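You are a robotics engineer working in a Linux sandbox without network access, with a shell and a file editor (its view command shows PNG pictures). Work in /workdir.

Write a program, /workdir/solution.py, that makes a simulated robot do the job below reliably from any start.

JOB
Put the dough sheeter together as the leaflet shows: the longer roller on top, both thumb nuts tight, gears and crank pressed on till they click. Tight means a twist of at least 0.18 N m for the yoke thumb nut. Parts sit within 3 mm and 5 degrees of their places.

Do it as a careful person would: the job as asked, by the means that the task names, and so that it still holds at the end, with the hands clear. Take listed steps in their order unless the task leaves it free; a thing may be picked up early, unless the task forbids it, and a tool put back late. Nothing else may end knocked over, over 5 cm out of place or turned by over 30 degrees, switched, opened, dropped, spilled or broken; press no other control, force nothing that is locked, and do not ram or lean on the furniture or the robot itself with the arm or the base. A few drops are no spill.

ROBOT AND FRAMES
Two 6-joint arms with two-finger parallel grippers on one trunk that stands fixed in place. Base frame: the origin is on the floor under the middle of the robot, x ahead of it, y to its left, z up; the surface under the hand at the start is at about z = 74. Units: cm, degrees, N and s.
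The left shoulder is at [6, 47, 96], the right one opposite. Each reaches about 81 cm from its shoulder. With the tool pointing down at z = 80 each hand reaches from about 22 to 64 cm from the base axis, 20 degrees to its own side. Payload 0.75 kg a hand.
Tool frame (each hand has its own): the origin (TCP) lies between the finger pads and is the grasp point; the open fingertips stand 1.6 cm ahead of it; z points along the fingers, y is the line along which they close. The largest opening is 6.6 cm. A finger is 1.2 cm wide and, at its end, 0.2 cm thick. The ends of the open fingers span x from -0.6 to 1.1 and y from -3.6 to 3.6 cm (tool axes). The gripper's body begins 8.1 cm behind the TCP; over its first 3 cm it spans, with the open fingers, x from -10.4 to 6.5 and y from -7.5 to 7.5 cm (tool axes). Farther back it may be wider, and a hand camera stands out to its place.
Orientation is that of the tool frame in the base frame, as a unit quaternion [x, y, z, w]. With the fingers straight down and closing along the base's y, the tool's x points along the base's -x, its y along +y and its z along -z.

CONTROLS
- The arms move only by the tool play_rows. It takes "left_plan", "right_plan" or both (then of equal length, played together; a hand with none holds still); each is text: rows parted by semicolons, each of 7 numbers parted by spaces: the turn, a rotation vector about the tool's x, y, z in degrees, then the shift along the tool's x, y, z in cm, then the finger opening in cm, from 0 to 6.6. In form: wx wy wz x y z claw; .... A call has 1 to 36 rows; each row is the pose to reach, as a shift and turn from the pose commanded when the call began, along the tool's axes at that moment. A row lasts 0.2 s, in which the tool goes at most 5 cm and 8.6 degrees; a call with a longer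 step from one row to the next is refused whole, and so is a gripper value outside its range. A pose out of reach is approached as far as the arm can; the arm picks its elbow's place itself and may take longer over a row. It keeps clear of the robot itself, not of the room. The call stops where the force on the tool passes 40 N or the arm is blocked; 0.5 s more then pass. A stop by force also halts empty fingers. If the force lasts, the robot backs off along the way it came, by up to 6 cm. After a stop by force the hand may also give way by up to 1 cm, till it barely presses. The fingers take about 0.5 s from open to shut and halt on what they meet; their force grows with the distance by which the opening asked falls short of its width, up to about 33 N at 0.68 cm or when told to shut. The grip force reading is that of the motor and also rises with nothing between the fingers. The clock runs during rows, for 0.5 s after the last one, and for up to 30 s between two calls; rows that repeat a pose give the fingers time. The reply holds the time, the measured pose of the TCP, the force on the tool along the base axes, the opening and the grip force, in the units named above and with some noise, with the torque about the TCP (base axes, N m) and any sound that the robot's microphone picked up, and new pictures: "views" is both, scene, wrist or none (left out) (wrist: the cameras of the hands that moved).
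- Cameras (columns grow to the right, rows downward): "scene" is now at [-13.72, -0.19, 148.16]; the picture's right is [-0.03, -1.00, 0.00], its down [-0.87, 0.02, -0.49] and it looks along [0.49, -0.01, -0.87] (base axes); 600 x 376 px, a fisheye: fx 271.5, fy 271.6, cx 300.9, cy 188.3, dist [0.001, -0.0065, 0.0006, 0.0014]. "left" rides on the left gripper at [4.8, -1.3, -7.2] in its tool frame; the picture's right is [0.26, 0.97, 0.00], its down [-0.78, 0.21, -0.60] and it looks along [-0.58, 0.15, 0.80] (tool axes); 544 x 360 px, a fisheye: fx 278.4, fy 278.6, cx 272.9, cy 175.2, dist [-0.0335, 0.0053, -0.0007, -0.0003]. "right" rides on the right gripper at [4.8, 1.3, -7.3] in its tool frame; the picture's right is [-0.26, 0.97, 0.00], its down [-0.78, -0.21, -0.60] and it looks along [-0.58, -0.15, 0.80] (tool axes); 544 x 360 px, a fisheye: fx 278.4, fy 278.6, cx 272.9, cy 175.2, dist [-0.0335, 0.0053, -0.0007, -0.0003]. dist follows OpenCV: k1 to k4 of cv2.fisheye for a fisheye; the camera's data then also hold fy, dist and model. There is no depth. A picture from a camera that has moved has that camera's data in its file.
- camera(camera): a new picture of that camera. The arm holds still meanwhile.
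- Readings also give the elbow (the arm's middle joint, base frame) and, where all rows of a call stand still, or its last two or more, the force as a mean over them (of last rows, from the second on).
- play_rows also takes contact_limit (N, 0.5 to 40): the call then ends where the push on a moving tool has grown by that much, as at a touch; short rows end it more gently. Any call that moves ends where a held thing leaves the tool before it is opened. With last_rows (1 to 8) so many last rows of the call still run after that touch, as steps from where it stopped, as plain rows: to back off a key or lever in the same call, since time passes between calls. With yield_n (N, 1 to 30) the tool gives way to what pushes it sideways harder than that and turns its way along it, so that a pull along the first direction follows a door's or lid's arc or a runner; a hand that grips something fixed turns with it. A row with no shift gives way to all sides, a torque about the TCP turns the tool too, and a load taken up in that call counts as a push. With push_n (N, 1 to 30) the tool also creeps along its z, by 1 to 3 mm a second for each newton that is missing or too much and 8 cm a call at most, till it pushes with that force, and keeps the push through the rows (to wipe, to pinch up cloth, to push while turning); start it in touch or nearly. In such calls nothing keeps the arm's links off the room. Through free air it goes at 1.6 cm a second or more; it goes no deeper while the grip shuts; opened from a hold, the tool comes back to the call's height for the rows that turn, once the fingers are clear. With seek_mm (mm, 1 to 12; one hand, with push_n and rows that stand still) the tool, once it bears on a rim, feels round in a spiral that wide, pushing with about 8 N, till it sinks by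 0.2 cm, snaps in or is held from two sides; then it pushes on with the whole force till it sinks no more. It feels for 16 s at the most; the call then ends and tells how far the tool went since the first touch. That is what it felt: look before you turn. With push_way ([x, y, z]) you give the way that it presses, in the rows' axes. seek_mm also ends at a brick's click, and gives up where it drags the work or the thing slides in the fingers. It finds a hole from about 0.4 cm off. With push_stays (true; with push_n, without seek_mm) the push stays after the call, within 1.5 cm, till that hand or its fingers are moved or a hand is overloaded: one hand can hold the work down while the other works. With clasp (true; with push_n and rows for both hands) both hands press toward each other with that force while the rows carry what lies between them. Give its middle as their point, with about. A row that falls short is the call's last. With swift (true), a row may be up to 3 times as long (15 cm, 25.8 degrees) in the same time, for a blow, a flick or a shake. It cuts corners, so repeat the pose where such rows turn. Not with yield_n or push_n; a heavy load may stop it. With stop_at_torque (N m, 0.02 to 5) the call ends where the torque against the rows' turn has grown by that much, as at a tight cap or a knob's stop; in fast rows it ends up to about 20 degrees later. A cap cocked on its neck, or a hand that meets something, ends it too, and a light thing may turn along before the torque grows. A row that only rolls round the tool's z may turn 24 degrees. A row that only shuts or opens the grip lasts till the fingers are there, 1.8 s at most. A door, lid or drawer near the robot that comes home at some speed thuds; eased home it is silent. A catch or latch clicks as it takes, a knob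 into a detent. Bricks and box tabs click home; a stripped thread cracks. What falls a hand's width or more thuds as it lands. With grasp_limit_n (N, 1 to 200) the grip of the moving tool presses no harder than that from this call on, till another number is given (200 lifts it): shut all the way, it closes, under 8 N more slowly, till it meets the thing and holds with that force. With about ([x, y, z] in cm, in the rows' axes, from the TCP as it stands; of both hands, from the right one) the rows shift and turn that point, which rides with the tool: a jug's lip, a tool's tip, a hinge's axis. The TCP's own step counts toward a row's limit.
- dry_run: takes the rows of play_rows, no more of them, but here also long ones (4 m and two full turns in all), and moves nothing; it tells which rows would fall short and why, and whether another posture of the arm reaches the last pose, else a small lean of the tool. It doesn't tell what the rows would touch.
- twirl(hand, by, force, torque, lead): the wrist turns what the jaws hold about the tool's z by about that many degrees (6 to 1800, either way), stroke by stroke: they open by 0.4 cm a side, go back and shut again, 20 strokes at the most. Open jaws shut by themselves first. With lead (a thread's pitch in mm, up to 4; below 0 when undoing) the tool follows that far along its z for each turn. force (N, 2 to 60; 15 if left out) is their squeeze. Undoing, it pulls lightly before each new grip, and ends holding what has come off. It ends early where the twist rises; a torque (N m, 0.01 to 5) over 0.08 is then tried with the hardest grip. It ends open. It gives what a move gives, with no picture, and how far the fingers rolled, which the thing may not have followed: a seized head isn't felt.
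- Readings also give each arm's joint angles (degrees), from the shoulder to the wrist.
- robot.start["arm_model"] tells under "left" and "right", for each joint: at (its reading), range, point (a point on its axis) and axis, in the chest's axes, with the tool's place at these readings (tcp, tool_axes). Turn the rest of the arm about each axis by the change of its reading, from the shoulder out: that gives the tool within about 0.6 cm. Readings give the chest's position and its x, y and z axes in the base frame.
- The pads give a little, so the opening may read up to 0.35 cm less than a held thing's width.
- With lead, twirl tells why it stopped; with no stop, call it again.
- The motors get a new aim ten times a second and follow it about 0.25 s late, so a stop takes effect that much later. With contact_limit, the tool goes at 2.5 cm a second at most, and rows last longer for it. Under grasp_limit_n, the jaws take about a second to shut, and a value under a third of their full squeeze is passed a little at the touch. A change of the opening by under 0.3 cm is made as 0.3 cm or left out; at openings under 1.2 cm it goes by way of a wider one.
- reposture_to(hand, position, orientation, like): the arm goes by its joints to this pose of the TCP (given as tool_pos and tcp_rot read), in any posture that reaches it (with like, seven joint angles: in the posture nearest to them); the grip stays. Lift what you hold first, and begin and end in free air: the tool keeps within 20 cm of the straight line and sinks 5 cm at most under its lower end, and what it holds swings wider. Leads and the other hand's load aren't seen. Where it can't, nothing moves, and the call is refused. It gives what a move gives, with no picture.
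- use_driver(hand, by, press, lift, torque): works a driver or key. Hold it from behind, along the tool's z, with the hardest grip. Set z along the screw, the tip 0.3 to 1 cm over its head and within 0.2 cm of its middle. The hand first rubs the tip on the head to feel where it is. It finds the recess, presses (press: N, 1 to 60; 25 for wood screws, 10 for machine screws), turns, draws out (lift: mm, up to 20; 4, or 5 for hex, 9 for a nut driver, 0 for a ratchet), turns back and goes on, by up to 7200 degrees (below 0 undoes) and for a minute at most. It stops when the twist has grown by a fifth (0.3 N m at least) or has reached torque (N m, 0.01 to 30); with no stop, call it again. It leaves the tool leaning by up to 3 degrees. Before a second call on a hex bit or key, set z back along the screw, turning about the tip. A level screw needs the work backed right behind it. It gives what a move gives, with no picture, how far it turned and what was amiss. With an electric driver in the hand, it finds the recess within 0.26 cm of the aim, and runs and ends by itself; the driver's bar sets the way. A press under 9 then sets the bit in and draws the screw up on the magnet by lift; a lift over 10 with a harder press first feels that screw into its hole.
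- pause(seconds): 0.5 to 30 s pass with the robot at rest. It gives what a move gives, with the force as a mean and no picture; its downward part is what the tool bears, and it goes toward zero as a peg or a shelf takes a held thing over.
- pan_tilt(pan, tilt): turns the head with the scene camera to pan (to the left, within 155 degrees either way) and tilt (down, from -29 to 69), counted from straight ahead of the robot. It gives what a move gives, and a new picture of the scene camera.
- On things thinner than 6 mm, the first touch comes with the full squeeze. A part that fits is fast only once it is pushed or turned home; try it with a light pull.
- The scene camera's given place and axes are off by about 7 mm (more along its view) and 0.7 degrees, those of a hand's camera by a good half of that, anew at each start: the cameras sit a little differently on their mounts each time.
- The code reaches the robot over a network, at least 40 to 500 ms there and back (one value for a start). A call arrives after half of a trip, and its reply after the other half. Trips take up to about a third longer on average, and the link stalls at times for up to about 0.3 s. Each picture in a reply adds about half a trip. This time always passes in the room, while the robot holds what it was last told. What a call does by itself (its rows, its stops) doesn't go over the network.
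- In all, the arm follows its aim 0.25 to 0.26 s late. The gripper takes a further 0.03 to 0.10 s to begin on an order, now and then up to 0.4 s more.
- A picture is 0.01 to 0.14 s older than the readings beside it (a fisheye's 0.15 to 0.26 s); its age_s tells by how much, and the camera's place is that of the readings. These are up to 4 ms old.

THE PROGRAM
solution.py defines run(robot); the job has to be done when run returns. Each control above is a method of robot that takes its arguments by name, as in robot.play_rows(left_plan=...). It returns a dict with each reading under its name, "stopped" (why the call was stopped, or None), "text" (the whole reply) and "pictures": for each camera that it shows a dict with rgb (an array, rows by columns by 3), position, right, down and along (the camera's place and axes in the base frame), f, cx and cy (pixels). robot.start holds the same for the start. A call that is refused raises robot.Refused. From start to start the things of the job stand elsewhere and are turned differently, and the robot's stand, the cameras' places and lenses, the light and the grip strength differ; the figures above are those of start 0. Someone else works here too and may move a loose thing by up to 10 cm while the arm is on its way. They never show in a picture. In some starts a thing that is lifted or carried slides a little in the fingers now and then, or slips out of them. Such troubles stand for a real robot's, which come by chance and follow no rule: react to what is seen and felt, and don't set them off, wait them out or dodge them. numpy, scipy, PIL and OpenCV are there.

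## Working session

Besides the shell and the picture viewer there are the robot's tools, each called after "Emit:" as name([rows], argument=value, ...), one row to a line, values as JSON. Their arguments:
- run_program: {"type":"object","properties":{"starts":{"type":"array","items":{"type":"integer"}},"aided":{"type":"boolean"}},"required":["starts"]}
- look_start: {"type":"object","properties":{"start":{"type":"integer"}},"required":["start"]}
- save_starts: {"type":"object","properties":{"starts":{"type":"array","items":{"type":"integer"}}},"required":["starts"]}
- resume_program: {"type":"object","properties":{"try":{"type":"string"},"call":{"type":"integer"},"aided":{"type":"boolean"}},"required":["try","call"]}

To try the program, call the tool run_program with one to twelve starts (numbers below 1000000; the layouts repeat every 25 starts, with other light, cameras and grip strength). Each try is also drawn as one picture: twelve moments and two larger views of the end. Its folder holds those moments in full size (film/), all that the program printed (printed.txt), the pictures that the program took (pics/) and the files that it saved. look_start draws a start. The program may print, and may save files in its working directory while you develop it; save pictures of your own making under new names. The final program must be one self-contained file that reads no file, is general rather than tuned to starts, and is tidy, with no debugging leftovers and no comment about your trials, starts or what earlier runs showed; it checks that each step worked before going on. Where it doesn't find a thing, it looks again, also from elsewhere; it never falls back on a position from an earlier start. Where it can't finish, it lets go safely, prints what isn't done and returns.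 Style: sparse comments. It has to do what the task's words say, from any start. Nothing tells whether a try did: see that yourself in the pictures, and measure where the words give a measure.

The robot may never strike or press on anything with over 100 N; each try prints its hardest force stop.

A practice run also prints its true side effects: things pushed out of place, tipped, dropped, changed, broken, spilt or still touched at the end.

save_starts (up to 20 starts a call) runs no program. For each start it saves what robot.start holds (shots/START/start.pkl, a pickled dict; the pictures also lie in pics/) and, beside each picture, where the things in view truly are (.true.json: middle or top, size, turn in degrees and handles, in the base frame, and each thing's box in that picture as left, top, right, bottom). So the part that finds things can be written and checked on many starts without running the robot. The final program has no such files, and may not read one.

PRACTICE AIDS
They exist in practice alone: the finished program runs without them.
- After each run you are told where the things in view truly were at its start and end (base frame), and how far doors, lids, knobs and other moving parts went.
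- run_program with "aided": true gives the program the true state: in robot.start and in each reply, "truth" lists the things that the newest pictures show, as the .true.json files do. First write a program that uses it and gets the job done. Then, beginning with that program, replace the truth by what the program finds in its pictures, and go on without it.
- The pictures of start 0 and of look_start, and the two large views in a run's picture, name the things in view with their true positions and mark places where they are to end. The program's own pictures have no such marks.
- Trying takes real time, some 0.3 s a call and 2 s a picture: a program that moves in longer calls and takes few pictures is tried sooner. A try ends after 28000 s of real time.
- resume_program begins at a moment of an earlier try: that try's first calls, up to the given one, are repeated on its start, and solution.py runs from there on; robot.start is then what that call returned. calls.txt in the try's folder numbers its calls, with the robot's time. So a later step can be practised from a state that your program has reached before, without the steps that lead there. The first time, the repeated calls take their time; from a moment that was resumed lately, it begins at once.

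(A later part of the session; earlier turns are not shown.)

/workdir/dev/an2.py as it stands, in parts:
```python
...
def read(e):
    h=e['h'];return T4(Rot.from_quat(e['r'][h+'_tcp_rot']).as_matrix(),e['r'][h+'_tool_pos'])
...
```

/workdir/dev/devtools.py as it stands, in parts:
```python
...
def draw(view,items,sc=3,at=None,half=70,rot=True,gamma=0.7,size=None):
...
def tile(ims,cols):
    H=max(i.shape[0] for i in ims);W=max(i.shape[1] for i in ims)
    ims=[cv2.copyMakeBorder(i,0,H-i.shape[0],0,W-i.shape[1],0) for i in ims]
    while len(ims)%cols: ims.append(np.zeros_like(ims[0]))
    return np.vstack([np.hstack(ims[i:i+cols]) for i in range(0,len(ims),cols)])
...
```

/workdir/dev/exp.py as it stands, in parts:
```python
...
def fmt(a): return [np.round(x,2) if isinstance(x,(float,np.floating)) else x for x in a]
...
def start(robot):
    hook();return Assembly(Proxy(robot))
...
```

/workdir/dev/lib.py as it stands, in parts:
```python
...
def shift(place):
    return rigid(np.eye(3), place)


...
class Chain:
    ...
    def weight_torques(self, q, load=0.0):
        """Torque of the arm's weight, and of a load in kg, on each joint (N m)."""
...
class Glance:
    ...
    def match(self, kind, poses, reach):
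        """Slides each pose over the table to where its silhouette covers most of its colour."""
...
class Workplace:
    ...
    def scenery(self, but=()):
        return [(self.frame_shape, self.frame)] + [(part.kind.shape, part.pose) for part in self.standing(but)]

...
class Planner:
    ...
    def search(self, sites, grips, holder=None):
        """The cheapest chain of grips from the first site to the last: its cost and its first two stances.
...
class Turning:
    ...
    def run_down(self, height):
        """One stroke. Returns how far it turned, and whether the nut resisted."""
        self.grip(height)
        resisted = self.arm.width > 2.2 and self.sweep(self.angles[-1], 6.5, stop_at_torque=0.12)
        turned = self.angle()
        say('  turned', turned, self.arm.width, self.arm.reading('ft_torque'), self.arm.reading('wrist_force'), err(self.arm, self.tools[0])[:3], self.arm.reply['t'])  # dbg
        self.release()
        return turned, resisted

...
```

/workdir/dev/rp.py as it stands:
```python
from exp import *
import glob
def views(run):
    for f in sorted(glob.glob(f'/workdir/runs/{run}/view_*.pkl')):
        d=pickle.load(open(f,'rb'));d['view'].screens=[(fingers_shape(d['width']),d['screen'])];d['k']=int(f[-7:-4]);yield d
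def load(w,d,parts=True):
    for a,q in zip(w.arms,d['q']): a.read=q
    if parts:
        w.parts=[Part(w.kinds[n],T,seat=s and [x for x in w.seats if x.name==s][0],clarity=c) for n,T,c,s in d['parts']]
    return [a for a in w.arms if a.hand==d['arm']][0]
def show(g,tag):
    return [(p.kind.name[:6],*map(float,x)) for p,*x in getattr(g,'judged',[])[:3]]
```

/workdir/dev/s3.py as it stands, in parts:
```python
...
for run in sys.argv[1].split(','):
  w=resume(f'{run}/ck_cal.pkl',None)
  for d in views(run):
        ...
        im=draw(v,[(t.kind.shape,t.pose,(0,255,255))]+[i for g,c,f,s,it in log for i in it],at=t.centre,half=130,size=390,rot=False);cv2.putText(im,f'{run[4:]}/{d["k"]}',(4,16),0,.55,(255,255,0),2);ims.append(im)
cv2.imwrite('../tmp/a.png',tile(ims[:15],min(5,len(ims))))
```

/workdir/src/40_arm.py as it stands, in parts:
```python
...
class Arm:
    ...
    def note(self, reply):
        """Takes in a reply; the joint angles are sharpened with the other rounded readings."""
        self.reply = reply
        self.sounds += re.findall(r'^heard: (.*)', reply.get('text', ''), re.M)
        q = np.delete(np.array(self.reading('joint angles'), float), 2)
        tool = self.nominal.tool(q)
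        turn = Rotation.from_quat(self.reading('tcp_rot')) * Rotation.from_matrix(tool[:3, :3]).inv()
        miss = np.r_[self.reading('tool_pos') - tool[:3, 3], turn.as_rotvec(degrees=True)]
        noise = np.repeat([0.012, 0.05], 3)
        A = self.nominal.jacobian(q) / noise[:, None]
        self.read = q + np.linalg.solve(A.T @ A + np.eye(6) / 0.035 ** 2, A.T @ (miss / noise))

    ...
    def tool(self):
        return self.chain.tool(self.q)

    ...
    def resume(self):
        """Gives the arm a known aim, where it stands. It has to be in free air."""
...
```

Emit:
run_program(starts=[1,2,3,5])

```text
start 1: the program ran to its end; ended at 646 s after 240 calls; force stops 1, the hardest at 40 N; side effects: pd over is still touched; picture: runs/030_start1/film.png
truly, at the start (base frame, cm): brass bottom bearing middle [38.8, 27.5, 74.7], turned -12.0 degrees; brass bottom bearing middle [39.9, -17.4, 74.7], turned 58.0 degrees; white middle bearing middle [42.4, -3.2, 75.9], turned -179.0 degrees; white middle bearing middle [44.6, 24.3, 75.9], turned 133.0 degrees; black top bearing middle [46.6, 38.9, 75.7], turned 37.0 degrees; black top bearing middle [63.3, 12.4, 75.7], turned 149.0 degrees; lower sheeter roller middle [57.0, 30.8, 76.6], turned -28.0 degrees; upper sheeter roller middle [63.4, 26.5, 76.6], turned 152.0 degrees; green sheeter yoke middle [51.8, -20.4, 74.5], turned -156.0 degrees; yoke thumb nut middle [58.9, -36.9, 74.6], turned 127.0 degrees; yoke thumb nut middle [52.8, -32.1, 74.6], turned -1.0 degrees; white sheeter gear middle [40.9, -29.4, 75.1], turned -159.0 degrees; red sheeter gear middle [62.5, -50.2, 75.1], turned 66.0 degrees; sheeter crank middle [63.8, -25.6, 75.0], turned 41.0 degrees
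truly, at the end (base frame, cm): brass bottom bearing middle [55.0, 2.4, 80.9], turned 90.0 degrees; white middle bearing middle [55.0, 2.4, 83.5], turned 90.0 degrees; black top bearing middle [46.6, 38.9, 75.7], turned 37.0 degrees; black top bearing middle [63.3, 12.4, 75.7], turned 149.0 degrees; lower sheeter roller middle [55.1, -6.1, 81.6], turned 0.0 degrees; upper sheeter roller middle [61.5, 24.7, 76.6], turned 155.0 degrees; green sheeter yoke middle [51.8, -20.4, 74.5], turned -156.0 degrees; yoke thumb nut middle [58.9, -36.9, 74.6], turned 127.0 degrees; yoke thumb nut middle [52.8, -32.1, 74.6], turned -1.0 degrees; white sheeter gear middle [40.9, -29.4, 75.1], turned -159.0 degrees; red sheeter gear middle [62.5, -50.2, 75.1], turned 66.0 degrees; sheeter crank middle [63.8, -25.6, 75.0], turned 41.0 degrees; roller rest middle [59.5, 29.1, 74.7], turned -117.0 degrees; dough sheeter leaflet middle [88.6, -1.1, 87.3], turned -107.0 degrees
SETBACK left bottom bearing the bottom bearing is not gripped as meant call 125
SETBACK upper roller the left arm stopped: stopped in row 7 (left hand): the force on the tool passed its limit at 40 N (the readings are from after the stop); the commanded pose is now the measured one call 239
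SETBACK upper roller there is no free way for the arm call 240
SETBACK upper roller there is no free way for the arm call 240
SETBACK upper roller there is no free way for the arm call 240
SETBACK upper roller there is no free way for the arm call 240
SETBACK upper roller there is no free way for the arm call 240
FAILED Setback(Setback('there is no free way for the arm')) call 240
t 646.0 cpu 74 views 65 MB 210

start 2: the program ran to its end; ended at 1605 s after 664 calls; force stops 0; side effects: none; picture: runs/030_start2/film.png
truly, at the start (base frame, cm): brass bottom bearing middle [46.8, 14.6, 74.7], turned -78.0 degrees; brass bottom bearing middle [31.0, -5.7, 74.7], turned -73.0 degrees; white middle bearing middle [29.3, 11.7, 75.9], turned -89.0 degrees; white middle bearing middle [31.6, 38.5, 75.9], turned 113.0 degrees; black top bearing middle [24.7, 6.4, 75.7], turned 153.0 degrees; black top bearing middle [36.7, 17.9, 75.7], turned -102.0 degrees; lower sheeter roller middle [42.3, 31.1, 76.6], turned -16.0 degrees; upper sheeter roller middle [49.5, 28.3, 76.6], turned 164.0 degrees; green sheeter yoke middle [25.5, -5.3, 74.5], turned 5.0 degrees; green sheeter yoke middle [63.7, -29.9, 74.5], turned -17.0 degrees; yoke thumb nut middle [51.5, -35.3, 74.6], turned -130.0 degrees; yoke thumb nut middle [28.8, -40.3, 74.6], turned 61.0 degrees; white sheeter gear middle [44.3, -34.3, 75.1], turned 4.0 degrees; red sheeter gear middle [32.5, -27.9, 75.1], turned -46.0 degrees; sheeter crank middle [44.0, -21.3, 75.0], turned 130.0 degrees; roller rest middle [46.3, 31.0, 74.7], turned -106.0 degrees
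truly, at the end (base frame, cm): black top bearing middle [40.0, -7.4, 87.0], turned 90.0 degrees; black top bearing middle [40.0, 7.5, 87.0], turned 90.0 degrees; lower sheeter roller middle [40.0, -1.0, 81.6], turned 0.0 degrees; upper sheeter roller middle [40.0, -1.7, 85.3], turned 180.0 degrees; green sheeter yoke middle [40.0, 7.4, 89.3], turned -90.0 degrees; green sheeter yoke middle [40.0, -7.4, 89.3], turned -90.0 degrees; yoke thumb nut middle [37.3, -7.4, 90.4], turned -54.0 degrees; yoke thumb nut middle [37.3, 7.4, 90.4], turned 6.0 degrees; white sheeter gear middle [39.9, -9.8, 81.5], turned 0.0 degrees; red sheeter gear middle [40.0, -9.8, 85.3], turned 0.0 degrees; sheeter crank middle [41.4, -13.9, 82.7], turned 0.0 degrees; roller rest middle [46.2, 31.0, 74.7], turned -106.0 degrees
SETBACK left bottom bearing the left arm stopped: stopped in row 9 (left hand): the held thing left the tool; the commanded pose is now the measured one call 99
SETBACK crank the right arm stopped: stopped in row 1 (right hand): the held thing left the tool; the commanded pose is now the measured one call 594
SETBACK crank the crank is not gripped as meant call 606
SETBACK crank the crank is not gripped as meant call 616
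SETBACK crank the right arm stopped: stopped in row 4 (right hand): the held thing left the tool; the commanded pose is now the measured one call 625
SETBACK crank the crank is not gripped as meant call 636
DONE
t 1605.3 cpu 95 views 115 MB 214

start 3: the program ran to its end; ended at 1884 s after 770 calls; force stops 0; side effects: none; picture: runs/030_start3/film.png
truly, at the start (base frame, cm): brass bottom bearing middle [33.6, 6.4, 74.7], turned -162.0 degrees; brass bottom bearing middle [60.2, 8.6, 74.7], turned 63.0 degrees; white middle bearing middle [32.8, -1.3, 75.9], turned -161.0 degrees; white middle bearing middle [35.1, 14.6, 75.9], turned -11.0 degrees; black top bearing middle [44.6, 37.1, 75.7], turned 152.0 degrees; black top bearing middle [34.1, 34.5, 75.7], turned -118.0 degrees; lower sheeter roller middle [51.8, 33.9, 76.6], turned -10.0 degrees; upper sheeter roller middle [59.3, 31.8, 76.6], turned 170.0 degrees; green sheeter yoke middle [54.2, -31.7, 74.5], turned -61.0 degrees; green sheeter yoke middle [34.7, -13.3, 74.5], turned 32.0 degrees; yoke thumb nut middle [43.0, -32.5, 74.6], turned -82.0 degrees; yoke thumb nut middle [60.6, -37.6, 74.6], turned -69.0 degrees; white sheeter gear middle [53.3, -17.2, 75.1], turned 6.0 degrees; red sheeter gear middle [34.8, -30.6, 75.1], turned -85.0 degrees; sheeter crank middle [46.9, -45.2, 75.0], turned 175.0 degrees
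truly, at the end (base frame, cm): brass bottom bearing middle [50.0, -7.5, 80.9], turned -90.0 degrees; white middle bearing middle [50.0, 7.4, 83.5], turned -90.0 degrees; white middle bearing middle [50.0, -7.4, 83.5], turned -90.0 degrees; black top bearing middle [50.0, -7.4, 87.0], turned -90.0 degrees; black top bearing middle [50.0, 7.4, 87.0], turned 90.0 degrees; lower sheeter roller middle [50.0, -0.9, 81.6], turned 0.0 degrees; upper sheeter roller middle [50.0, -1.7, 85.3], turned 0.0 degrees; green sheeter yoke middle [50.1, -7.3, 89.3], turned -90.0 degrees; green sheeter yoke middle [50.0, 7.4, 89.3], turned 90.0 degrees; yoke thumb nut middle [47.3, -7.4, 90.4], turned -134.0 degrees; yoke thumb nut middle [47.3, 7.4, 90.4], turned 58.0 degrees; red sheeter gear middle [50.0, -9.8, 85.3], turned 0.0 degrees; sheeter crank middle [51.1, -13.9, 88.0], turned 0.0 degrees; roller rest middle [55.7, 34.1, 74.7], turned -100.0 degrees
SETBACK right bottom bearing the bottom bearing is not gripped as meant call 91
SETBACK right middle bearing the right middle bearing does not go in call 205
SETBACK white gear the white gear did not click call 657
SETBACK red gear the red gear did not click call 693
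SETBACK red gear the red gear did not click call 709
SETBACK crank the right arm stopped: stopped in row 5 (right hand): the held thing left the tool; the commanded pose is now the measured one call 744
DONE
t 1884.2 cpu 102 views 109 MB 210

start 5: the program ran to its end; ended at 1612 s after 634 calls; force stops 0; side effects: pd crank is still touched; picture: runs/030_start5/film.png
truly, at the start (base frame, cm): brass bottom bearing middle [46.7, 4.2, 74.7], turned -158.0 degrees; brass bottom bearing middle [33.1, -7.4, 74.7], turned -116.0 degrees; white middle bearing middle [38.9, 29.2, 75.9], turned 0.0 degrees; white middle bearing middle [35.8, 4.5, 75.9], turned -167.0 degrees; black top bearing middle [36.5, 21.8, 75.7], turned 156.0 degrees; black top bearing middle [33.0, -1.9, 75.7], turned 6.0 degrees; lower sheeter roller middle [52.9, 19.5, 76.6], turned 12.0 degrees; upper sheeter roller middle [60.6, 20.4, 76.6], turned -168.0 degrees; green sheeter yoke middle [47.8, -45.2, 74.5], turned 170.0 degrees; green sheeter yoke middle [61.2, -32.8, 74.5], turned -165.0 degrees; yoke thumb nut middle [41.6, -41.5, 74.6], turned -99.0 degrees; yoke thumb nut middle [50.8, -27.0, 74.6], turned 174.0 degrees; white sheeter gear middle [29.3, -28.2, 75.1], turned 159.0 degrees; red sheeter gear middle [31.5, -18.7, 75.1], turned -174.0 degrees; sheeter crank middle [60.7, -17.8, 75.0], turned -121.0 degrees
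truly, at the end (base frame, cm): brass bottom bearing middle [45.0, -2.5, 80.9], turned -90.0 degrees; brass bottom bearing middle [45.0, -17.4, 80.9], turned -90.0 degrees; white middle bearing middle [45.0, -2.5, 83.5], turned 90.0 degrees; white middle bearing middle [45.0, -17.5, 83.5], turned 90.0 degrees; black top bearing middle [45.0, -17.5, 87.0], turned -90.0 degrees; lower sheeter roller middle [45.0, -10.9, 81.6], turned 0.0 degrees; upper sheeter roller middle [45.0, -11.9, 85.3], turned 180.0 degrees; green sheeter yoke middle [45.0, -2.6, 89.3], turned -90.0 degrees; green sheeter yoke middle [45.0, -17.5, 89.3], turned -90.0 degrees; yoke thumb nut middle [42.3, -17.4, 90.4], turned -5.0 degrees; yoke thumb nut middle [42.3, -2.6, 90.4], turned 88.0 degrees; white sheeter gear middle [45.0, -19.8, 81.6], turned 180.0 degrees; red sheeter gear middle [45.0, -20.0, 85.3], turned 180.0 degrees; sheeter crank middle [61.9, -34.3, 75.0], turned -168.0 degrees; dough sheeter leaflet middle [81.8, -14.4, 87.3], turned -82.0 degrees
SETBACK lower roller the left arm stopped: stopped in row 10 (left hand): the arm was blocked (hand on something outside); the commanded pose is now the measured one call 94
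SETBACK crank the crank is not gripped as meant call 581
SETBACK crank the right arm stopped: stopped in row 3 (right hand): the held thing left the tool; the commanded pose is now the measured one call 590
SETBACK crank the right arm stopped: stopped in row 17 (right hand): the held thing left the tool; the commanded pose is now the measured one call 603
SETBACK crank the crank is not gripped as meant call 614
SETBACK crank the crank is not gripped as meant call 625
SETBACK crank the crank is not gripped as meant call 634
FAILED Setback(Setback('the crank is not gripped as meant')) call 634
t 1611.3 cpu 82 views 95 MB 212
```

```bash
cd /workdir/runs; grep -n -B7 -A1 "not gripped" 030_start1/log.txt 030_start3/log.txt | cut -c1-200; tail -32 030_start1/log.txt | head -16 | cut -c1-220; grep -B8 -A12 "arm was blocked" 030_start5/log.txt | cut -c1-200
```

```text
030_start1/log.txt-1-== checkpoint cal after call 38
030_start1/log.txt-2-== checkpoint s0 after call 100
030_start1/log.txt-3-left bottom bearing cost 2.75 left direct [38.31 27.37 74.69] t 370.6 call 118
030_start1/log.txt-4-  [view 41 table]
030_start1/log.txt-5-  hover [-0.   -0.   -0.03  0.05 -0.02 -0.22] 12.1 15
030_start1/log.txt-6-  at part [ 0.01 -0.1   0.01 -0.47  0.21 -0.07] open 4.7
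030_start1/log.txt-7-  width 0.0 of 2.3 z [-0.16 -0.7  -0.7 ] [-2.   1.1  0.8]
030_start1/log.txt:8:SETBACK left bottom bearing the bottom bearing is not gripped as meant call 125
030_start1/log.txt-9-left bottom bearing cost 4.0 left direct [38.3  27.37 74.66] t 391.5 call 126
--
030_start3/log.txt-18-  seated [ 0.01  0.02 -0.07 -0.1  -0.1   1.32] 0.68
030_start3/log.txt-19-== checkpoint s1 after call 83
030_start3/log.txt-20-right bottom bearing cost 52.63 left relay [60.51  8.76 74.7 ] t 256.7 call 83
030_start3/log.txt-21-  [view 31 table]
030_start3/log.txt-22-  hover [-0.08 -0.1  -0.01 -0.05 -0.06  0.6 ] 7.52 16
030_start3/log.txt-23-  at part [-0.05 -0.02 -0.09 -0.22 -0.13  0.19] open 2.95
030_start3/log.txt-24-  width 0.19 of 2.25 z [ 0.29 -0.41 -0.86] [-1.8  0.7  2.9]
030_start3/log.txt:25:SETBACK right bottom bearing the bottom bearing is not gripped as meant call 91
030_start3/log.txt-26-right bottom bearing cost 49.01 left relay [60.43  8.66 74.69] t 278.8 call 92
  File "/workdir/dev/lib.py", line 2362, in persist
    return step(*arguments)
  File "/workdir/dev/lib.py", line 2353, in fit
    self.put_in(self.bring(seat))
                ~~~~~~~~~~^^^^^^
  File "/workdir/dev/lib.py", line 2277, in bring
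    self.lay(stance)
    ~~~~~~~~^^^^^^^^
  File "/workdir/dev/lib.py", line 2055, in lay
    self.move(arm, arm.chain.joints(stance.clear))
    ~~~~~~~~~^^^^^^^^^^^^^^^^^^^^^^^^^^^^^^^^^^^^^
  File "/workdir/dev/lib.py", line 1519, in move
    path, gaps = find_route(arm.chain, body, obstacles, arm.q, goal, margin, self.rng)
                 ~~~~~~~~~~^^^^^^^^^^^^^^^^^^^^^^^^^^^^^^^^^^^^^^^^^^^^^^^^^^^^^^^^^^^
  File "/workdir/dev/lib.py", line 925, in find_route
    raise Setback('there is no free way for the arm')
  hold  [-0.05  0.01 -0.03  0.05  0.59 -0.02] q 0.65 | loose [-0.1  -0.   -0.07 -0.29  1.23 -0.11] 0.7
  [view 29 hold]
  hold  [-0.05 -0.   -0.01  0.02  0.12  0.06] q 0.63 | loose [-0.06 -0.01 -0.03  0.03  0.35 -0.07] 0.63
  frame [-0.06 -0.04 -0.01  0.01 -0.08  0.03] q 0.7 183.06
  short -0.0 z [ 0.89 -0.26 -0.38] left
  lined up [ 0.01 -0.01  2.13  0.13 -0.48  0.23]
  feel 1.7 left 0.92 [0.04 0.01 0.92 0.08 0.02 0.05] [-2.3  4.3 -2.6]
  down -0.01 [ 0.07 -0.05 -0.01  0.09 -0.19 -0.05] [-6.2  9.4  3.2]
SETBACK lower roller the left arm stopped: stopped in row 10 (left hand): the arm was blocked (hand on something outside); the commanded pose is now the measured one call 94
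== checkpoint s3 after call 95
left middle bearing cost 2.67 left direct [39.91 28.77 75.85] t 275.5 call 95
  [view 30 table]
  hover [-0.06 -0.05  0.02  0.    0.08 -0.34] 10.63 16
  at part [-0.14  0.03 -0.05 -0.07  0.32  0.34] open 4.7
  width 2.22 of 2.3 z [-0.02 -0.71 -0.71] [-3.4  0.   2.8]
  [view 31 hold]
  hold  [ 0.03  0.02 -0.01 -0.12 -0.06 -0.45] q 0.6 | loose [ 0.05  0.02 -0.03 -0.37 -0.06 -0.61] 0.6
  [view 32 hold]
  hold  [ 0.   -0.02 -0.02  0.31 -0.08 -0.04] q 0.57 | loose [ 0.02 -0.03 -0.05  0.63 -0.17  0.17] 0.57
  frame [-0.01  0.    0.04 -0.09 -0.1  -0.05] q 0.72 217.62
  short 0.0 z [ 0.71 -0.01 -0.7 ] left
```

View /workdir/runs/030_start1/film.png

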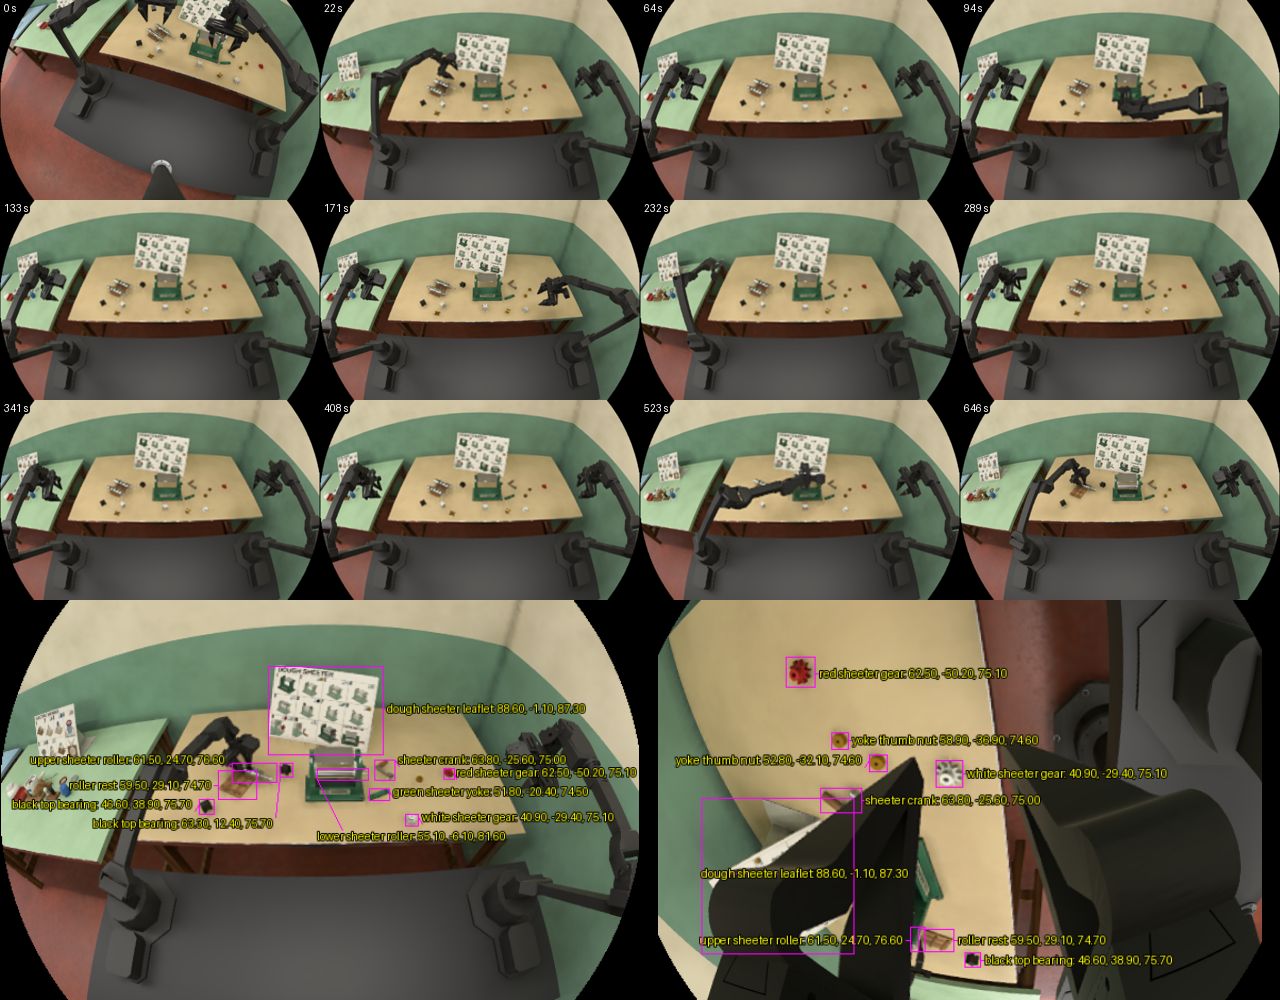

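```bash
cd /workdir/runs; grep -A14 "^upper roller cost" 030_start1/log.txt | cut -c1-220; sed -n 9,16p 030_start1/log.txt | cut -c1-200; grep -A22 -E "^--- 12[3-5] " 030_start1/replies.txt | grep -E "^---|left_tool_pos|left_width|left_finger|left_wrist|heard|^t:" | cut -c1-250; grep -A22 -E "^--- 9[3-5] " 030_start5/replies.txt | grep -E "^---|left_tool_pos|left_width|left_finger|left_wrist|heard|^t:|stopped" | cut -c1-250
```

```text
upper roller cost 9.33 left direct [62.93 26.27 76.59] t 622.2 call 228
  [view 64 table]
  hover [ 0.17  0.22  0.05  0.16 -0.1  -0.58] 7.03 16
  at part [ 0.22 -0.01  0.2   0.28 -0.36 -0.38] open 6.0
  width 3.55 of 3.6 z [-0.01 -0.28 -0.96] [-6.4  1.3  0.5]
  [view 65 hold]
  hold SLID [ 0.04 -0.    0.01 -0.01  0.33 -0.11] q 0.54 | loose [-0.17  0.01 -0.11 -0.05  3.01 -0.14] 0.66
SETBACK upper roller the left arm stopped: stopped in row 7 (left hand): the force on the tool passed its limit at 40 N (the readings are from after the stop); the commanded pose is now the measured one call 239
SETBACK upper roller there is no free way for the arm call 240
SETBACK upper roller there is no free way for the arm call 240
SETBACK upper roller there is no free way for the arm call 240
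SETBACK upper roller there is no free way for the arm call 240
SETBACK upper roller there is no free way for the arm call 240
FAILED Setback(Setback('there is no free way for the arm')) call 240
Traceback (most recent call last):
left bottom bearing cost 4.0 left direct [38.3  27.37 74.66] t 391.5 call 126
  [view 42 table]
  hover None None 14
left bottom bearing cost 5.95 right direct [ 39.49 -17.89  74.7 ] t 402.9 call 129
  [view 43 table]
  hover [-0.11  0.25 -0.08 -0.03  0.03 -0.33] 12.64 14
  at part [-0.06 -0.13 -0.04 -0.03  0.06  0.13] open 4.7
  width 2.25 of 2.3 z [ 0.67 -0.42 -0.61] [-2.3 -2.8  1.7]
--- 123 play_rows {'left_plan': '0.2597 -0.3644 -0.2494 -0.0797 -0.0966 -0.0455 4.7000;0.3974 -0.8597 -0.2705 -0.2013 -0.1513 -0.0960 4.7000'}
t: 386.7
left_tool_pos: [38.43, 28.26, 75.4]
left_wrist_force: [-1.1, 0.6, -0.3]
left_width: 4.7
left_finger_force: 0.1
--- 124 play_rows {'left_plan': '0.0000 0.0000 0.0000 0.0000 0.0000 0.0000 0.0000', 'grasp_limit_n': 200}
t: 387.8
left_tool_pos: [38.4, 28.24, 75.43]
left_wrist_force: [-2.0, 1.1, 0.8]
left_width: 0.0
left_finger_force: 22.8
--- 125 play_rows {'left_plan': '0.0000 0.0000 0.0000 0.0000 0.0000 0.0000 4.7000', 'grasp_limit_n': 200}
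t: 388.8
left_tool_pos: [38.4, 28.23, 75.46]
left_wrist_force: [-2.3, -0.8, 2.3]
left_width: 4.75
left_finger_force: 0.1
--- 93 play_rows {'left_plan': '0.0000 0.0000 0.0000 0.0000 0.0000 0.0000 4.1200', 'grasp_limit_n': 200}
t: 269.4
left_tool_pos: [44.93, -9.97, 82.71]
left_wrist_force: [-2.2, 5.2, 1.7]
left_width: 4.14
left_finger_force: 0.0
--- 94 play_rows {'left_plan': '-0.2416 -0.1210 -0.5438 -0.1276 1.0562 -0.2852 4.1200;-0.278 ... 3738 11.8032 -4.3457 4.1200;0.2031 0.2317 -1.1215 -0.3738 11.8032 -4.3457 4.1200'}
t: 272.0
left_tool_pos: [44.19, -9.02, 82.54]
left_wrist_force: [-0.9, 0.1, 0.2]
left_width: 4.14
left_finger_force: 0.2
--- 95 play_rows {'left_plan': '-1.0772 -0.4785 -1.2132 -0.1731 1.9178 -0.5418 4.1200;-1.544 ... 361 13.2748 -4.4552 4.1200;-4.3815 -1.7240 -7.7806 0.5361 13.2748 -4.4552 4.1200'}
t: 275.5
left_tool_pos: [44.67, -9.73, 94.62]
left_wrist_force: [0.5, -0.5, -2.4]
left_width: 4.14
left_finger_force: 0.1
```

```bash
cd /workdir/dev; cat > v1.py <<'E'
from rp import *
# python v1.py run k,k,k [half] : logged views with the parts as believed
run=sys.argv[1];ks=eval('['+sys.argv[2]+']');half=int(sys.argv[3]) if len(sys.argv)>3 else 0
w=resume(f'{run}/ck_cal.pkl',None);ims=[]
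for d in views(run):
    if d['k'] not in ks: continue
    arm=load(w,d);v=d['view'];t=w.parts[d['target']] if d['target'] is not None else None
    if d.get('held'): t=w.parts[d['held'][0]];t.pose=arm.tool@d['held'][1]
    items=[(p.kind.shape,p.pose,(255,0,255),w.scenery([p])) for p in w.parts if half==0 or p is t]
    im=draw(v,items,at=t.centre,half=half,size=390,rot=False) if half and t else draw(v,items,sc=1.15,rot=False)
    cv2.putText(im,f'{d["k"]} {d.get("tag")}',(4,16),0,.55,(255,255,0),2);ims.append(im)
cv2.imwrite('../tmp/a.png',tile(ims,min(len(ims),5 if half else 3)))
E
python v1.py 030_start1 41,42,63,64,65
```

```text
(no output)
```

View /workdir/tmp/a.png

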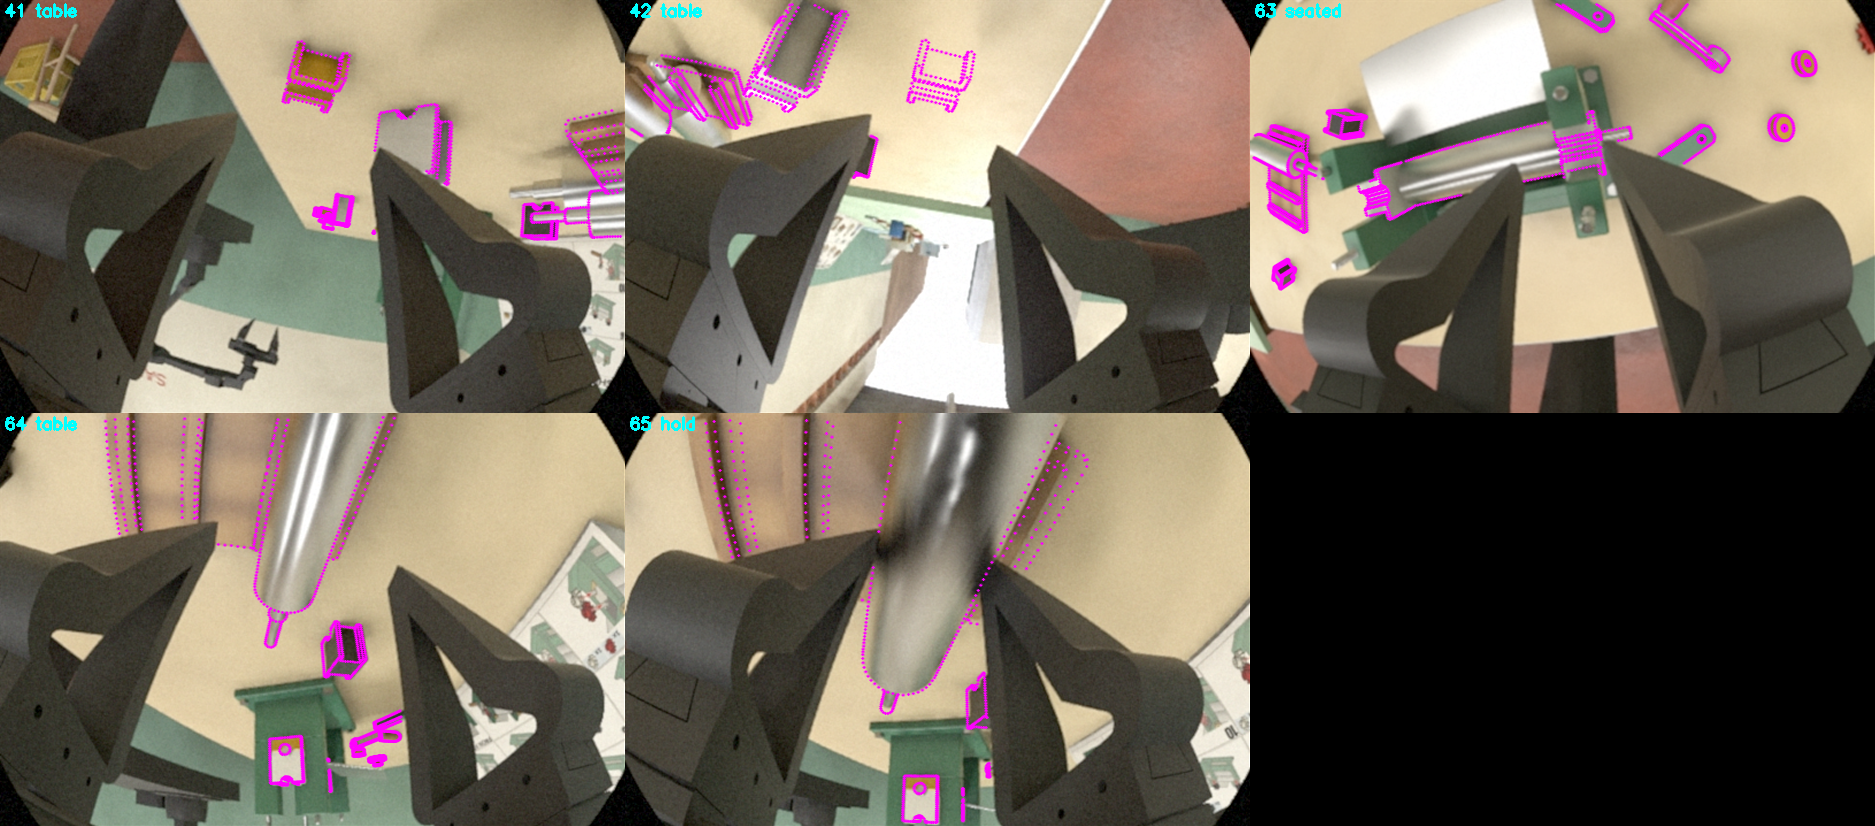

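```bash
cd /workdir/runs; cat > ../dev/rep.sh <<'E'
#!/bin/bash
# rep.sh run first last hand
python3 - "$@" <<'P'
import sys,re
run,a,b,h=sys.argv[1],int(sys.argv[2]),int(sys.argv[3]),sys.argv[4]
for blk in open(f'/workdir/runs/{run}/replies.txt').read().split('--- ')[1:]:
    n=int(blk.split()[0])
    if a<=n<=b:
        L=blk.split('\n');o=[re.sub(r"'\w+_plan': '[^']*'",'',L[0])[:70]]
        for l in L[1:]:
            m=re.match(h+r'_(tool_pos|width|wrist_force|joint angles|mean force|ft_torque): (.*)',l)
            if m and (len(sys.argv)>5 or m[1] not in('joint angles','ft_torque')): o.append(m[1][:5]+m[2].replace(' ',''))
            elif re.match('t:|heard|stopped',l): o.append(l[:90])
        print(*o)
P
E
chmod +x ../dev/rep.sh; ../dev/rep.sh 030_start1 229 240 left j
```

```text
229 play_rows {} t: 626.9 tool_[28.13,49.33,106.18] wrist[0.8,-0.3,0.2] ft_to[-0.01,-0.02,0.01] width2.85 joint[-4.2,-35.4,0.0,122.2,-2.1,79.2,-100.0]
230 play_rows {} t: 631.2 tool_[64.07,29.25,83.01] wrist[-6.9,0.9,1.2] mean [-7.18,1.48,0.14] ft_to[0.05,0.08,-0.03] width6.05 joint[12.2,62.2,0.0,32.5,14.8,81.8,-109.5]
231 camera {'camera': 'left'}
232 play_rows {, 'contact_limit': 20} t: 634.7 tool_[64.38,28.09,78.0] wrist[-3.2,0.6,1.9] ft_to[-0.02,0.1,0.01] width6.05 joint[13.2,67.4,0.0,31.7,15.1,76.7,-110.4]
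233 play_rows {} t: 635.9 tool_[63.98,28.29,76.89] wrist[-6.5,1.4,1.5] ft_to[0.0,-0.08,0.04] width6.05 joint[13.2,67.7,0.0,33.3,14.9,75.8,-110.7]
234 play_rows {} t: 636.8 tool_[64.27,28.25,77.35] wrist[-7.4,0.9,0.9] ft_to[-0.03,-0.03,0.04] width6.05 joint[13.2,68.0,0.0,31.8,14.7,76.6,-110.7]
235 play_rows {} t: 637.6 tool_[64.47,28.2,77.82] wrist[1.2,-0.7,1.0] ft_to[0.03,0.02,-0.01] width6.05 joint[13.2,68.3,0.0,30.2,14.7,77.5,-110.5]
236 play_rows {, 'grasp_limit_n': 200} t: 639.2 tool_[64.45,28.2,77.8] wrist[-6.4,1.3,0.5] mean [-4.26,1.11,-0.04] ft_to[-0.08,-0.07,0.04] width3.55 joint[13.2,68.4,0.0,30.1,14.7,77.7,-110.1]
237 play_rows {} t: 641.7 tool_[63.16,29.5,78.31] wrist[31.0,-5.9,-12.7] mean [27.8,-5.6,-12.96] ft_to[0.06,0.04,-0.05] width3.55 joint[12.1,67.8,0.0,30.1,14.9,82.8,-109.7]
238 camera {'camera': 'left'}
239 play_rows {} t: 644.9 tool_[62.29,26.13,77.84] wrist[-8.4,2.5,-2.7] ft_to[0.05,-0.11,0.0] width3.55 joint[16.2,65.9,0.0,34.6,12.7,78.1,-104.6] stopped in row 7 (left hand): the force on the tool passed its limit at 40 N (the readings
240 reposture_to {'hand': 'left', 'position': [62.95304697548059, 25.8 t: 646.0 tool_[62.45,26.4,77.75] wrist[8.0,-1.7,-1.1] ft_to[0.2,0.01,0.0] width3.52 joint[15.9,66.3,0.0,34.0,12.7,78.4,-104.5]
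```

```bash
cd /workdir/runs; for s in 1 2 3 5; do grep -E "roller cost" 030_start$s/log.txt | while read l; do n=${l##* }; echo "$s $l"; ../dev/rep.sh 030_start$s $((n+2)) $((n+13)) left j | grep -A1 "grasp_limit" | head -2 | cut -c1-230; done; done; python - <<'E'
import pickle
d=pickle.load(open('/workdir/shots/0/start.pkl','rb'))
print(d['arm_model']['left'].keys() if isinstance(d['arm_model']['left'],dict) else '')
print(str(d['arm_model']['left'])[:1500])
E
```

```text
1 lower roller cost 2.97 left direct [56.46 30.65 76.6 ] t 490.8 call 170
179 play_rows {, 'grasp_limit_n': 200} t: 515.5 tool_[57.33,31.35,77.54] wrist[-5.0,1.1,0.5] mean [-4.47,1.14,0.19] ft_to[0.07,-0.11,0.02] width3.52 joint[12.3,52.0,0.0,63.2,13.5,68.2,-112.6]
180 play_rows {} t: 517.9 tool_[57.75,32.36,82.65] wrist[1.4,-0.1,-6.5] mean [1.02,-0.21,-6.21] ft_to[-0.03,-0.13,0.02] width3.52 joint[11.3,48.3,0.0,59.8,12.6,75.9,-112.0]
1 upper roller cost 9.33 left direct [62.93 26.27 76.59] t 622.2 call 228
236 play_rows {, 'grasp_limit_n': 200} t: 639.2 tool_[64.45,28.2,77.8] wrist[-6.4,1.3,0.5] mean [-4.26,1.11,-0.04] ft_to[-0.08,-0.07,0.04] width3.55 joint[13.2,68.4,0.0,30.1,14.7,77.7,-110.1]
237 play_rows {} t: 641.7 tool_[63.16,29.5,78.31] wrist[31.0,-5.9,-12.7] mean [27.8,-5.6,-12.96] ft_to[0.06,0.04,-0.05] width3.55 joint[12.1,67.8,0.0,30.1,14.9,82.8,-109.7]
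2 lower roller cost 1.46 left direct [42.31 31.59 76.61] t 381.7 call 143
148 play_rows {, 'grasp_limit_n': 200} t: 395.1 tool_[42.66,32.48,77.54] wrist[-0.6,0.3,3.7] mean [0.28,-0.37,4.4] ft_to[-0.09,-0.13,0.0] width3.51 joint[20.9,27.8,0.0,110.2,2.2,41.9,94.9]
149 play_rows {} t: 397.5 tool_[42.66,32.39,82.98] wrist[0.0,-0.3,-7.2] mean [0.24,-0.22,-6.85] ft_to[-0.07,-0.05,0.01] width3.51 joint[21.0,20.8,0.0,108.5,2.0,50.7,95.3]
2 upper roller cost 1.55 left direct [49.54 28.75 76.6 ] t 543.1 call 212
216 play_rows {, 'grasp_limit_n': 200} t: 555.4 tool_[49.9,29.78,77.58] wrist[1.4,-1.1,5.9] mean [0.9,-0.28,4.28] ft_to[0.18,0.07,-0.01] width3.51 joint[20.8,38.3,0.0,89.3,2.1,52.1,-84.9]
217 play_rows {} t: 557.8 tool_[49.72,29.8,82.73] wrist[0.3,0.1,-6.7] mean [0.66,-0.17,-6.33] ft_to[-0.04,-0.07,0.07] width3.51 joint[20.7,32.8,0.0,87.8,2.0,59.7,-84.7]
3 lower roller cost 1.62 left direct [52.12 33.96 76.58] t 390.6 call 141
146 play_rows {, 'grasp_limit_n': 200} t: 403.9 tool_[52.07,35.48,77.5] wrist[-0.1,0.2,5.3] mean [0.77,-0.27,4.08] ft_to[-0.08,0.07,0.02] width3.54 joint[13.7,39.5,0.0,87.0,1.0,54.3,92.9]
147 play_rows {} t: 406.3 tool_[51.83,35.38,82.7] wrist[1.6,-0.7,-5.4] mean [0.97,-0.26,-6.54] ft_to[-0.09,-0.11,0.04] width3.54 joint[13.9,34.0,0.0,85.7,0.9,61.8,93.3]
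3 upper roller cost 2.2 left direct [59.82 31.71 76.58] t 661.8 call 226
232 play_rows {, 'grasp_limit_n': 200} t: 676.4 tool_[59.38,33.19,77.48] wrist[-5.8,2.1,4.0] mean [-4.04,0.78,3.33] ft_to[-0.12,-0.08,0.03] width3.54 joint[14.3,53.9,0.0,58.4,0.6,68.7,-86.4]
233 play_rows {} t: 678.9 tool_[59.51,33.35,82.63] wrist[1.7,-0.5,-5.7] mean [1.67,-0.49,-6.32] ft_to[-0.02,-0.11,-0.02] width3.54 joint[14.1,50.4,0.0,55.0,0.7,76.3,-86.3]
5 lower roller cost 3.3 left direct [53.75 18.84 76.6 ] t 230.6 call 77
83 play_rows {, 'grasp_limit_n': 200} t: 251.3 tool_[52.74,20.84,77.54] wrist[-5.0,2.8,1.7] mean [-4.23,2.46,1.59] ft_to[-0.02,0.01,0.03] width3.54 joint[25.1,46.3,0.0,74.5,13.7,54.6,-65.4]
84 play_rows {} t: 253.8 tool_[52.22,22.01,82.28] wrist[4.6,-1.5,-5.6] mean [4.67,-2.14,-5.99] ft_to[-0.05,-0.06,0.04] width3.52 joint[24.2,40.3,0.0,75.7,12.7,60.2,-64.5]
5 upper roller cost 3.67 left direct [61.49 19.61 76.62] t 419.1 call 143
149 play_rows {, 'grasp_limit_n': 200} t: 440.4 tool_[59.9,23.03,77.05] wrist[-5.3,2.7,1.5] mean [-5.89,2.12,1.84] ft_to[-0.02,-0.02,-0.01] width3.52 joint[15.3,55.7,0.0,60.7,31.9,57.4,96.5]
150 play_rows {} t: 442.9 tool_[59.2,25.18,81.36] wrist[6.9,-2.2,-6.0] mean [7.02,-2.07,-6.27] ft_to[-0.01,-0.07,0.08] width3.52 joint[13.4,49.2,0.0,64.5,30.6,61.3,96.8]
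dict_keys(['at', 'range', 'point', 'axis', 'slides', 'tcp', 'tool_axes'])
{'at': [61.58, 24.09, 0.0, 54.91, 0.07, 102.02, 61.29], 'range': [[-175.0, 175.0], [-104.0, 70.0], [0.0, 0.0], [2.0, 178.0], [-175.0, 175.0], [-105.0, 126.0], [-175.0, 175.0]], 'point': [[6.0, 47.0, -4.8], [6.0, 47.0, 0.0], [6.0, 47.0, 0.0], [14.41, 31.45, 24.96], [23.76, 14.18, 28.78], [28.43, 5.55, 30.68], [28.33, 5.71, 20.21]], 'axis': [[0.0, 0.0, -1.0], [0.8795, 0.4759, 0.0], [0.0, 0.0, 0.0], [0.8795, 0.4759, 0.0], [-0.4671, 0.8633, -0.1909], [0.8796, 0.4757, -0.0012], [0.0095, -0.015, 0.9998]], 'slides': [False, False, False, False, False, False, False], 'tcp': [28.25, 5.85, 10.71], 'tool_axes': [[-1.0, 0.0044, 0.0087], [0.0046, 0.9999, 0.015], [-0.0087, 0.015, -0.9999]]}
```

```bash
cd /workdir/dev; cat > t2.py <<'E'
from exp import *
import glob
ch=Chain(-1,shift([6,47,96]))
for q,l in (([13.2,68.4,30.1,14.7,77.7,-110],.3),([13.2,68.4,30.1,14.7,77.7,-110],0),([12.3,52.0,63.2,13.5,68.2,-112.6],.3),([14.3,53.9,58.4,0.6,68.7,-86.4],.3),([15.3,55.7,60.7,31.9,57.4,96.5],.3),([13,71,24,0,70,0],0)):
    print(q,l,ch.weight_torques(np.array(q),l), ch.tool(q)[:3,3])
# largest shoulder torque with an upward move in all logs
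rows=[]
for f in sorted(glob.glob('/workdir/runs/0[23]*/replies.txt')):
    last={}
    for blk in open(f).read().split('--- ')[1:]:
        for h in('left','right'):
            m=re.search(h+r'_joint angles: (.*)',blk)
            if not m: continue
            q=np.delete(eval(m[1]),2);wd=float(re.search(h+r'_width: (.*)',blk)[1]);ff=float(re.search(h+r'_finger_force: (.*)',blk)[1])
            if h in last and last[h][1]-q[1]>2:
                rows.append((ch.weight_torques(last[h],.3*(3.4<wd<3.6 and ff>10))[1],f[14:24],int(blk.split()[0]),h,last[h][1:3],q[1:3],wd))
            last[h]=q
rows.sort(key=lambda r:-abs(r[0]))
for r in rows[:12]: print(*fmt(r))
L=pickle.load(open('/workdir/tmp/layouts.pkl','rb'))
print([(s,[round(float(norm(np.array(t['centre'][:2])-[6,47]))) for t in L[s][1] if 'sheeter roller' in t['name']]) for s in L])
E
python t2.py
```

```text
[13.2, 68.4, 30.1, 14.7, 77.7, -110] 0.3 [ 0.   11.84  4.7  -0.41  0.06 -0.01] [64.43 28.21 77.78]
[13.2, 68.4, 30.1, 14.7, 77.7, -110] 0 [ 0.   10.04  3.78 -0.26  0.03 -0.01] [64.43 28.21 77.78]
[12.3, 52.0, 63.2, 13.5, 68.2, -112.6] 0.3 [ 0.   10.62  4.13 -0.33 -0.12 -0.  ] [57.34 31.38 77.53]
[14.3, 53.9, 58.4, 0.6, 68.7, -86.4] 0.3 [ 0.   10.88  4.3  -0.07 -0.02  0.  ] [59.4  33.19 77.51]
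[15.3, 55.7, 60.7, 31.9, 57.4, 96.5] 0.3 [ 0.   11.07  4.39 -0.52  0.04 -0.  ] [59.88 23.04 77.07]
[13, 71, 24, 0, 70, 0] 0 [ 0.   10.35  4.04 -0.    0.28 -0.  ] [69.68 32.3  78.23]
12.05 030_start3 102 left [69.3 41.3] [59.5 53. ] 3.48
11.63 030_start3 104 left [59.5 53. ] [ 26.5 120.8] 3.48
11.07 030_start5 150 left [55.7 60.7] [49.2 64.5] 3.52
10.88 030_start3 233 left [53.9 58.4] [50.4 55. ] 3.54
10.85 030_start3 235 left [50.4 55. ] [46.9 50.4] 3.54
10.76 030_start5 152 left [49.2 64.5] [43.9 58.3] 3.52
10.62 030_start1 180 left [52.  63.2] [48.3 59.8] 3.52
10.49 029_start1 96 right [62.4 39.6] [42.5 55.6] 4.1
10.47 030_start1 102 right [60.4 35.6] [24.8 90.4] 6.6
10.44 030_start2 73 right [62.4 32.8] [27.4 93.4] 6.59
10.35 030_start1 113 right [58.  39.8] [-34.8 121.7] 6.6
10.33 030_start1 158 right [67.2 46.3] [54.5 64.1] 2.25
[(0, [45, 51]), (1, [54, 61]), (2, [40, 47]), (3, [48, 55]), (4, [55, 62]), (5, [54, 61]), (6, [39, 47]), (7, [31, 39]), (8, [55, 62]), (9, [43, 50]), (10, [45, 52]), (11, [32, 39]), (12, [46, 53]), (13, [46, 53]), (14, [44, 52]), (15, [40, 47]), (16, [34, 42]), (17, [47, 54]), (18, [55, 62]), (19, [47, 55]), (20, [43, 51]), (21, [52, 56]), (22, [40, 47]), (23, [57, 63]), (24, [41, 48])]
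```

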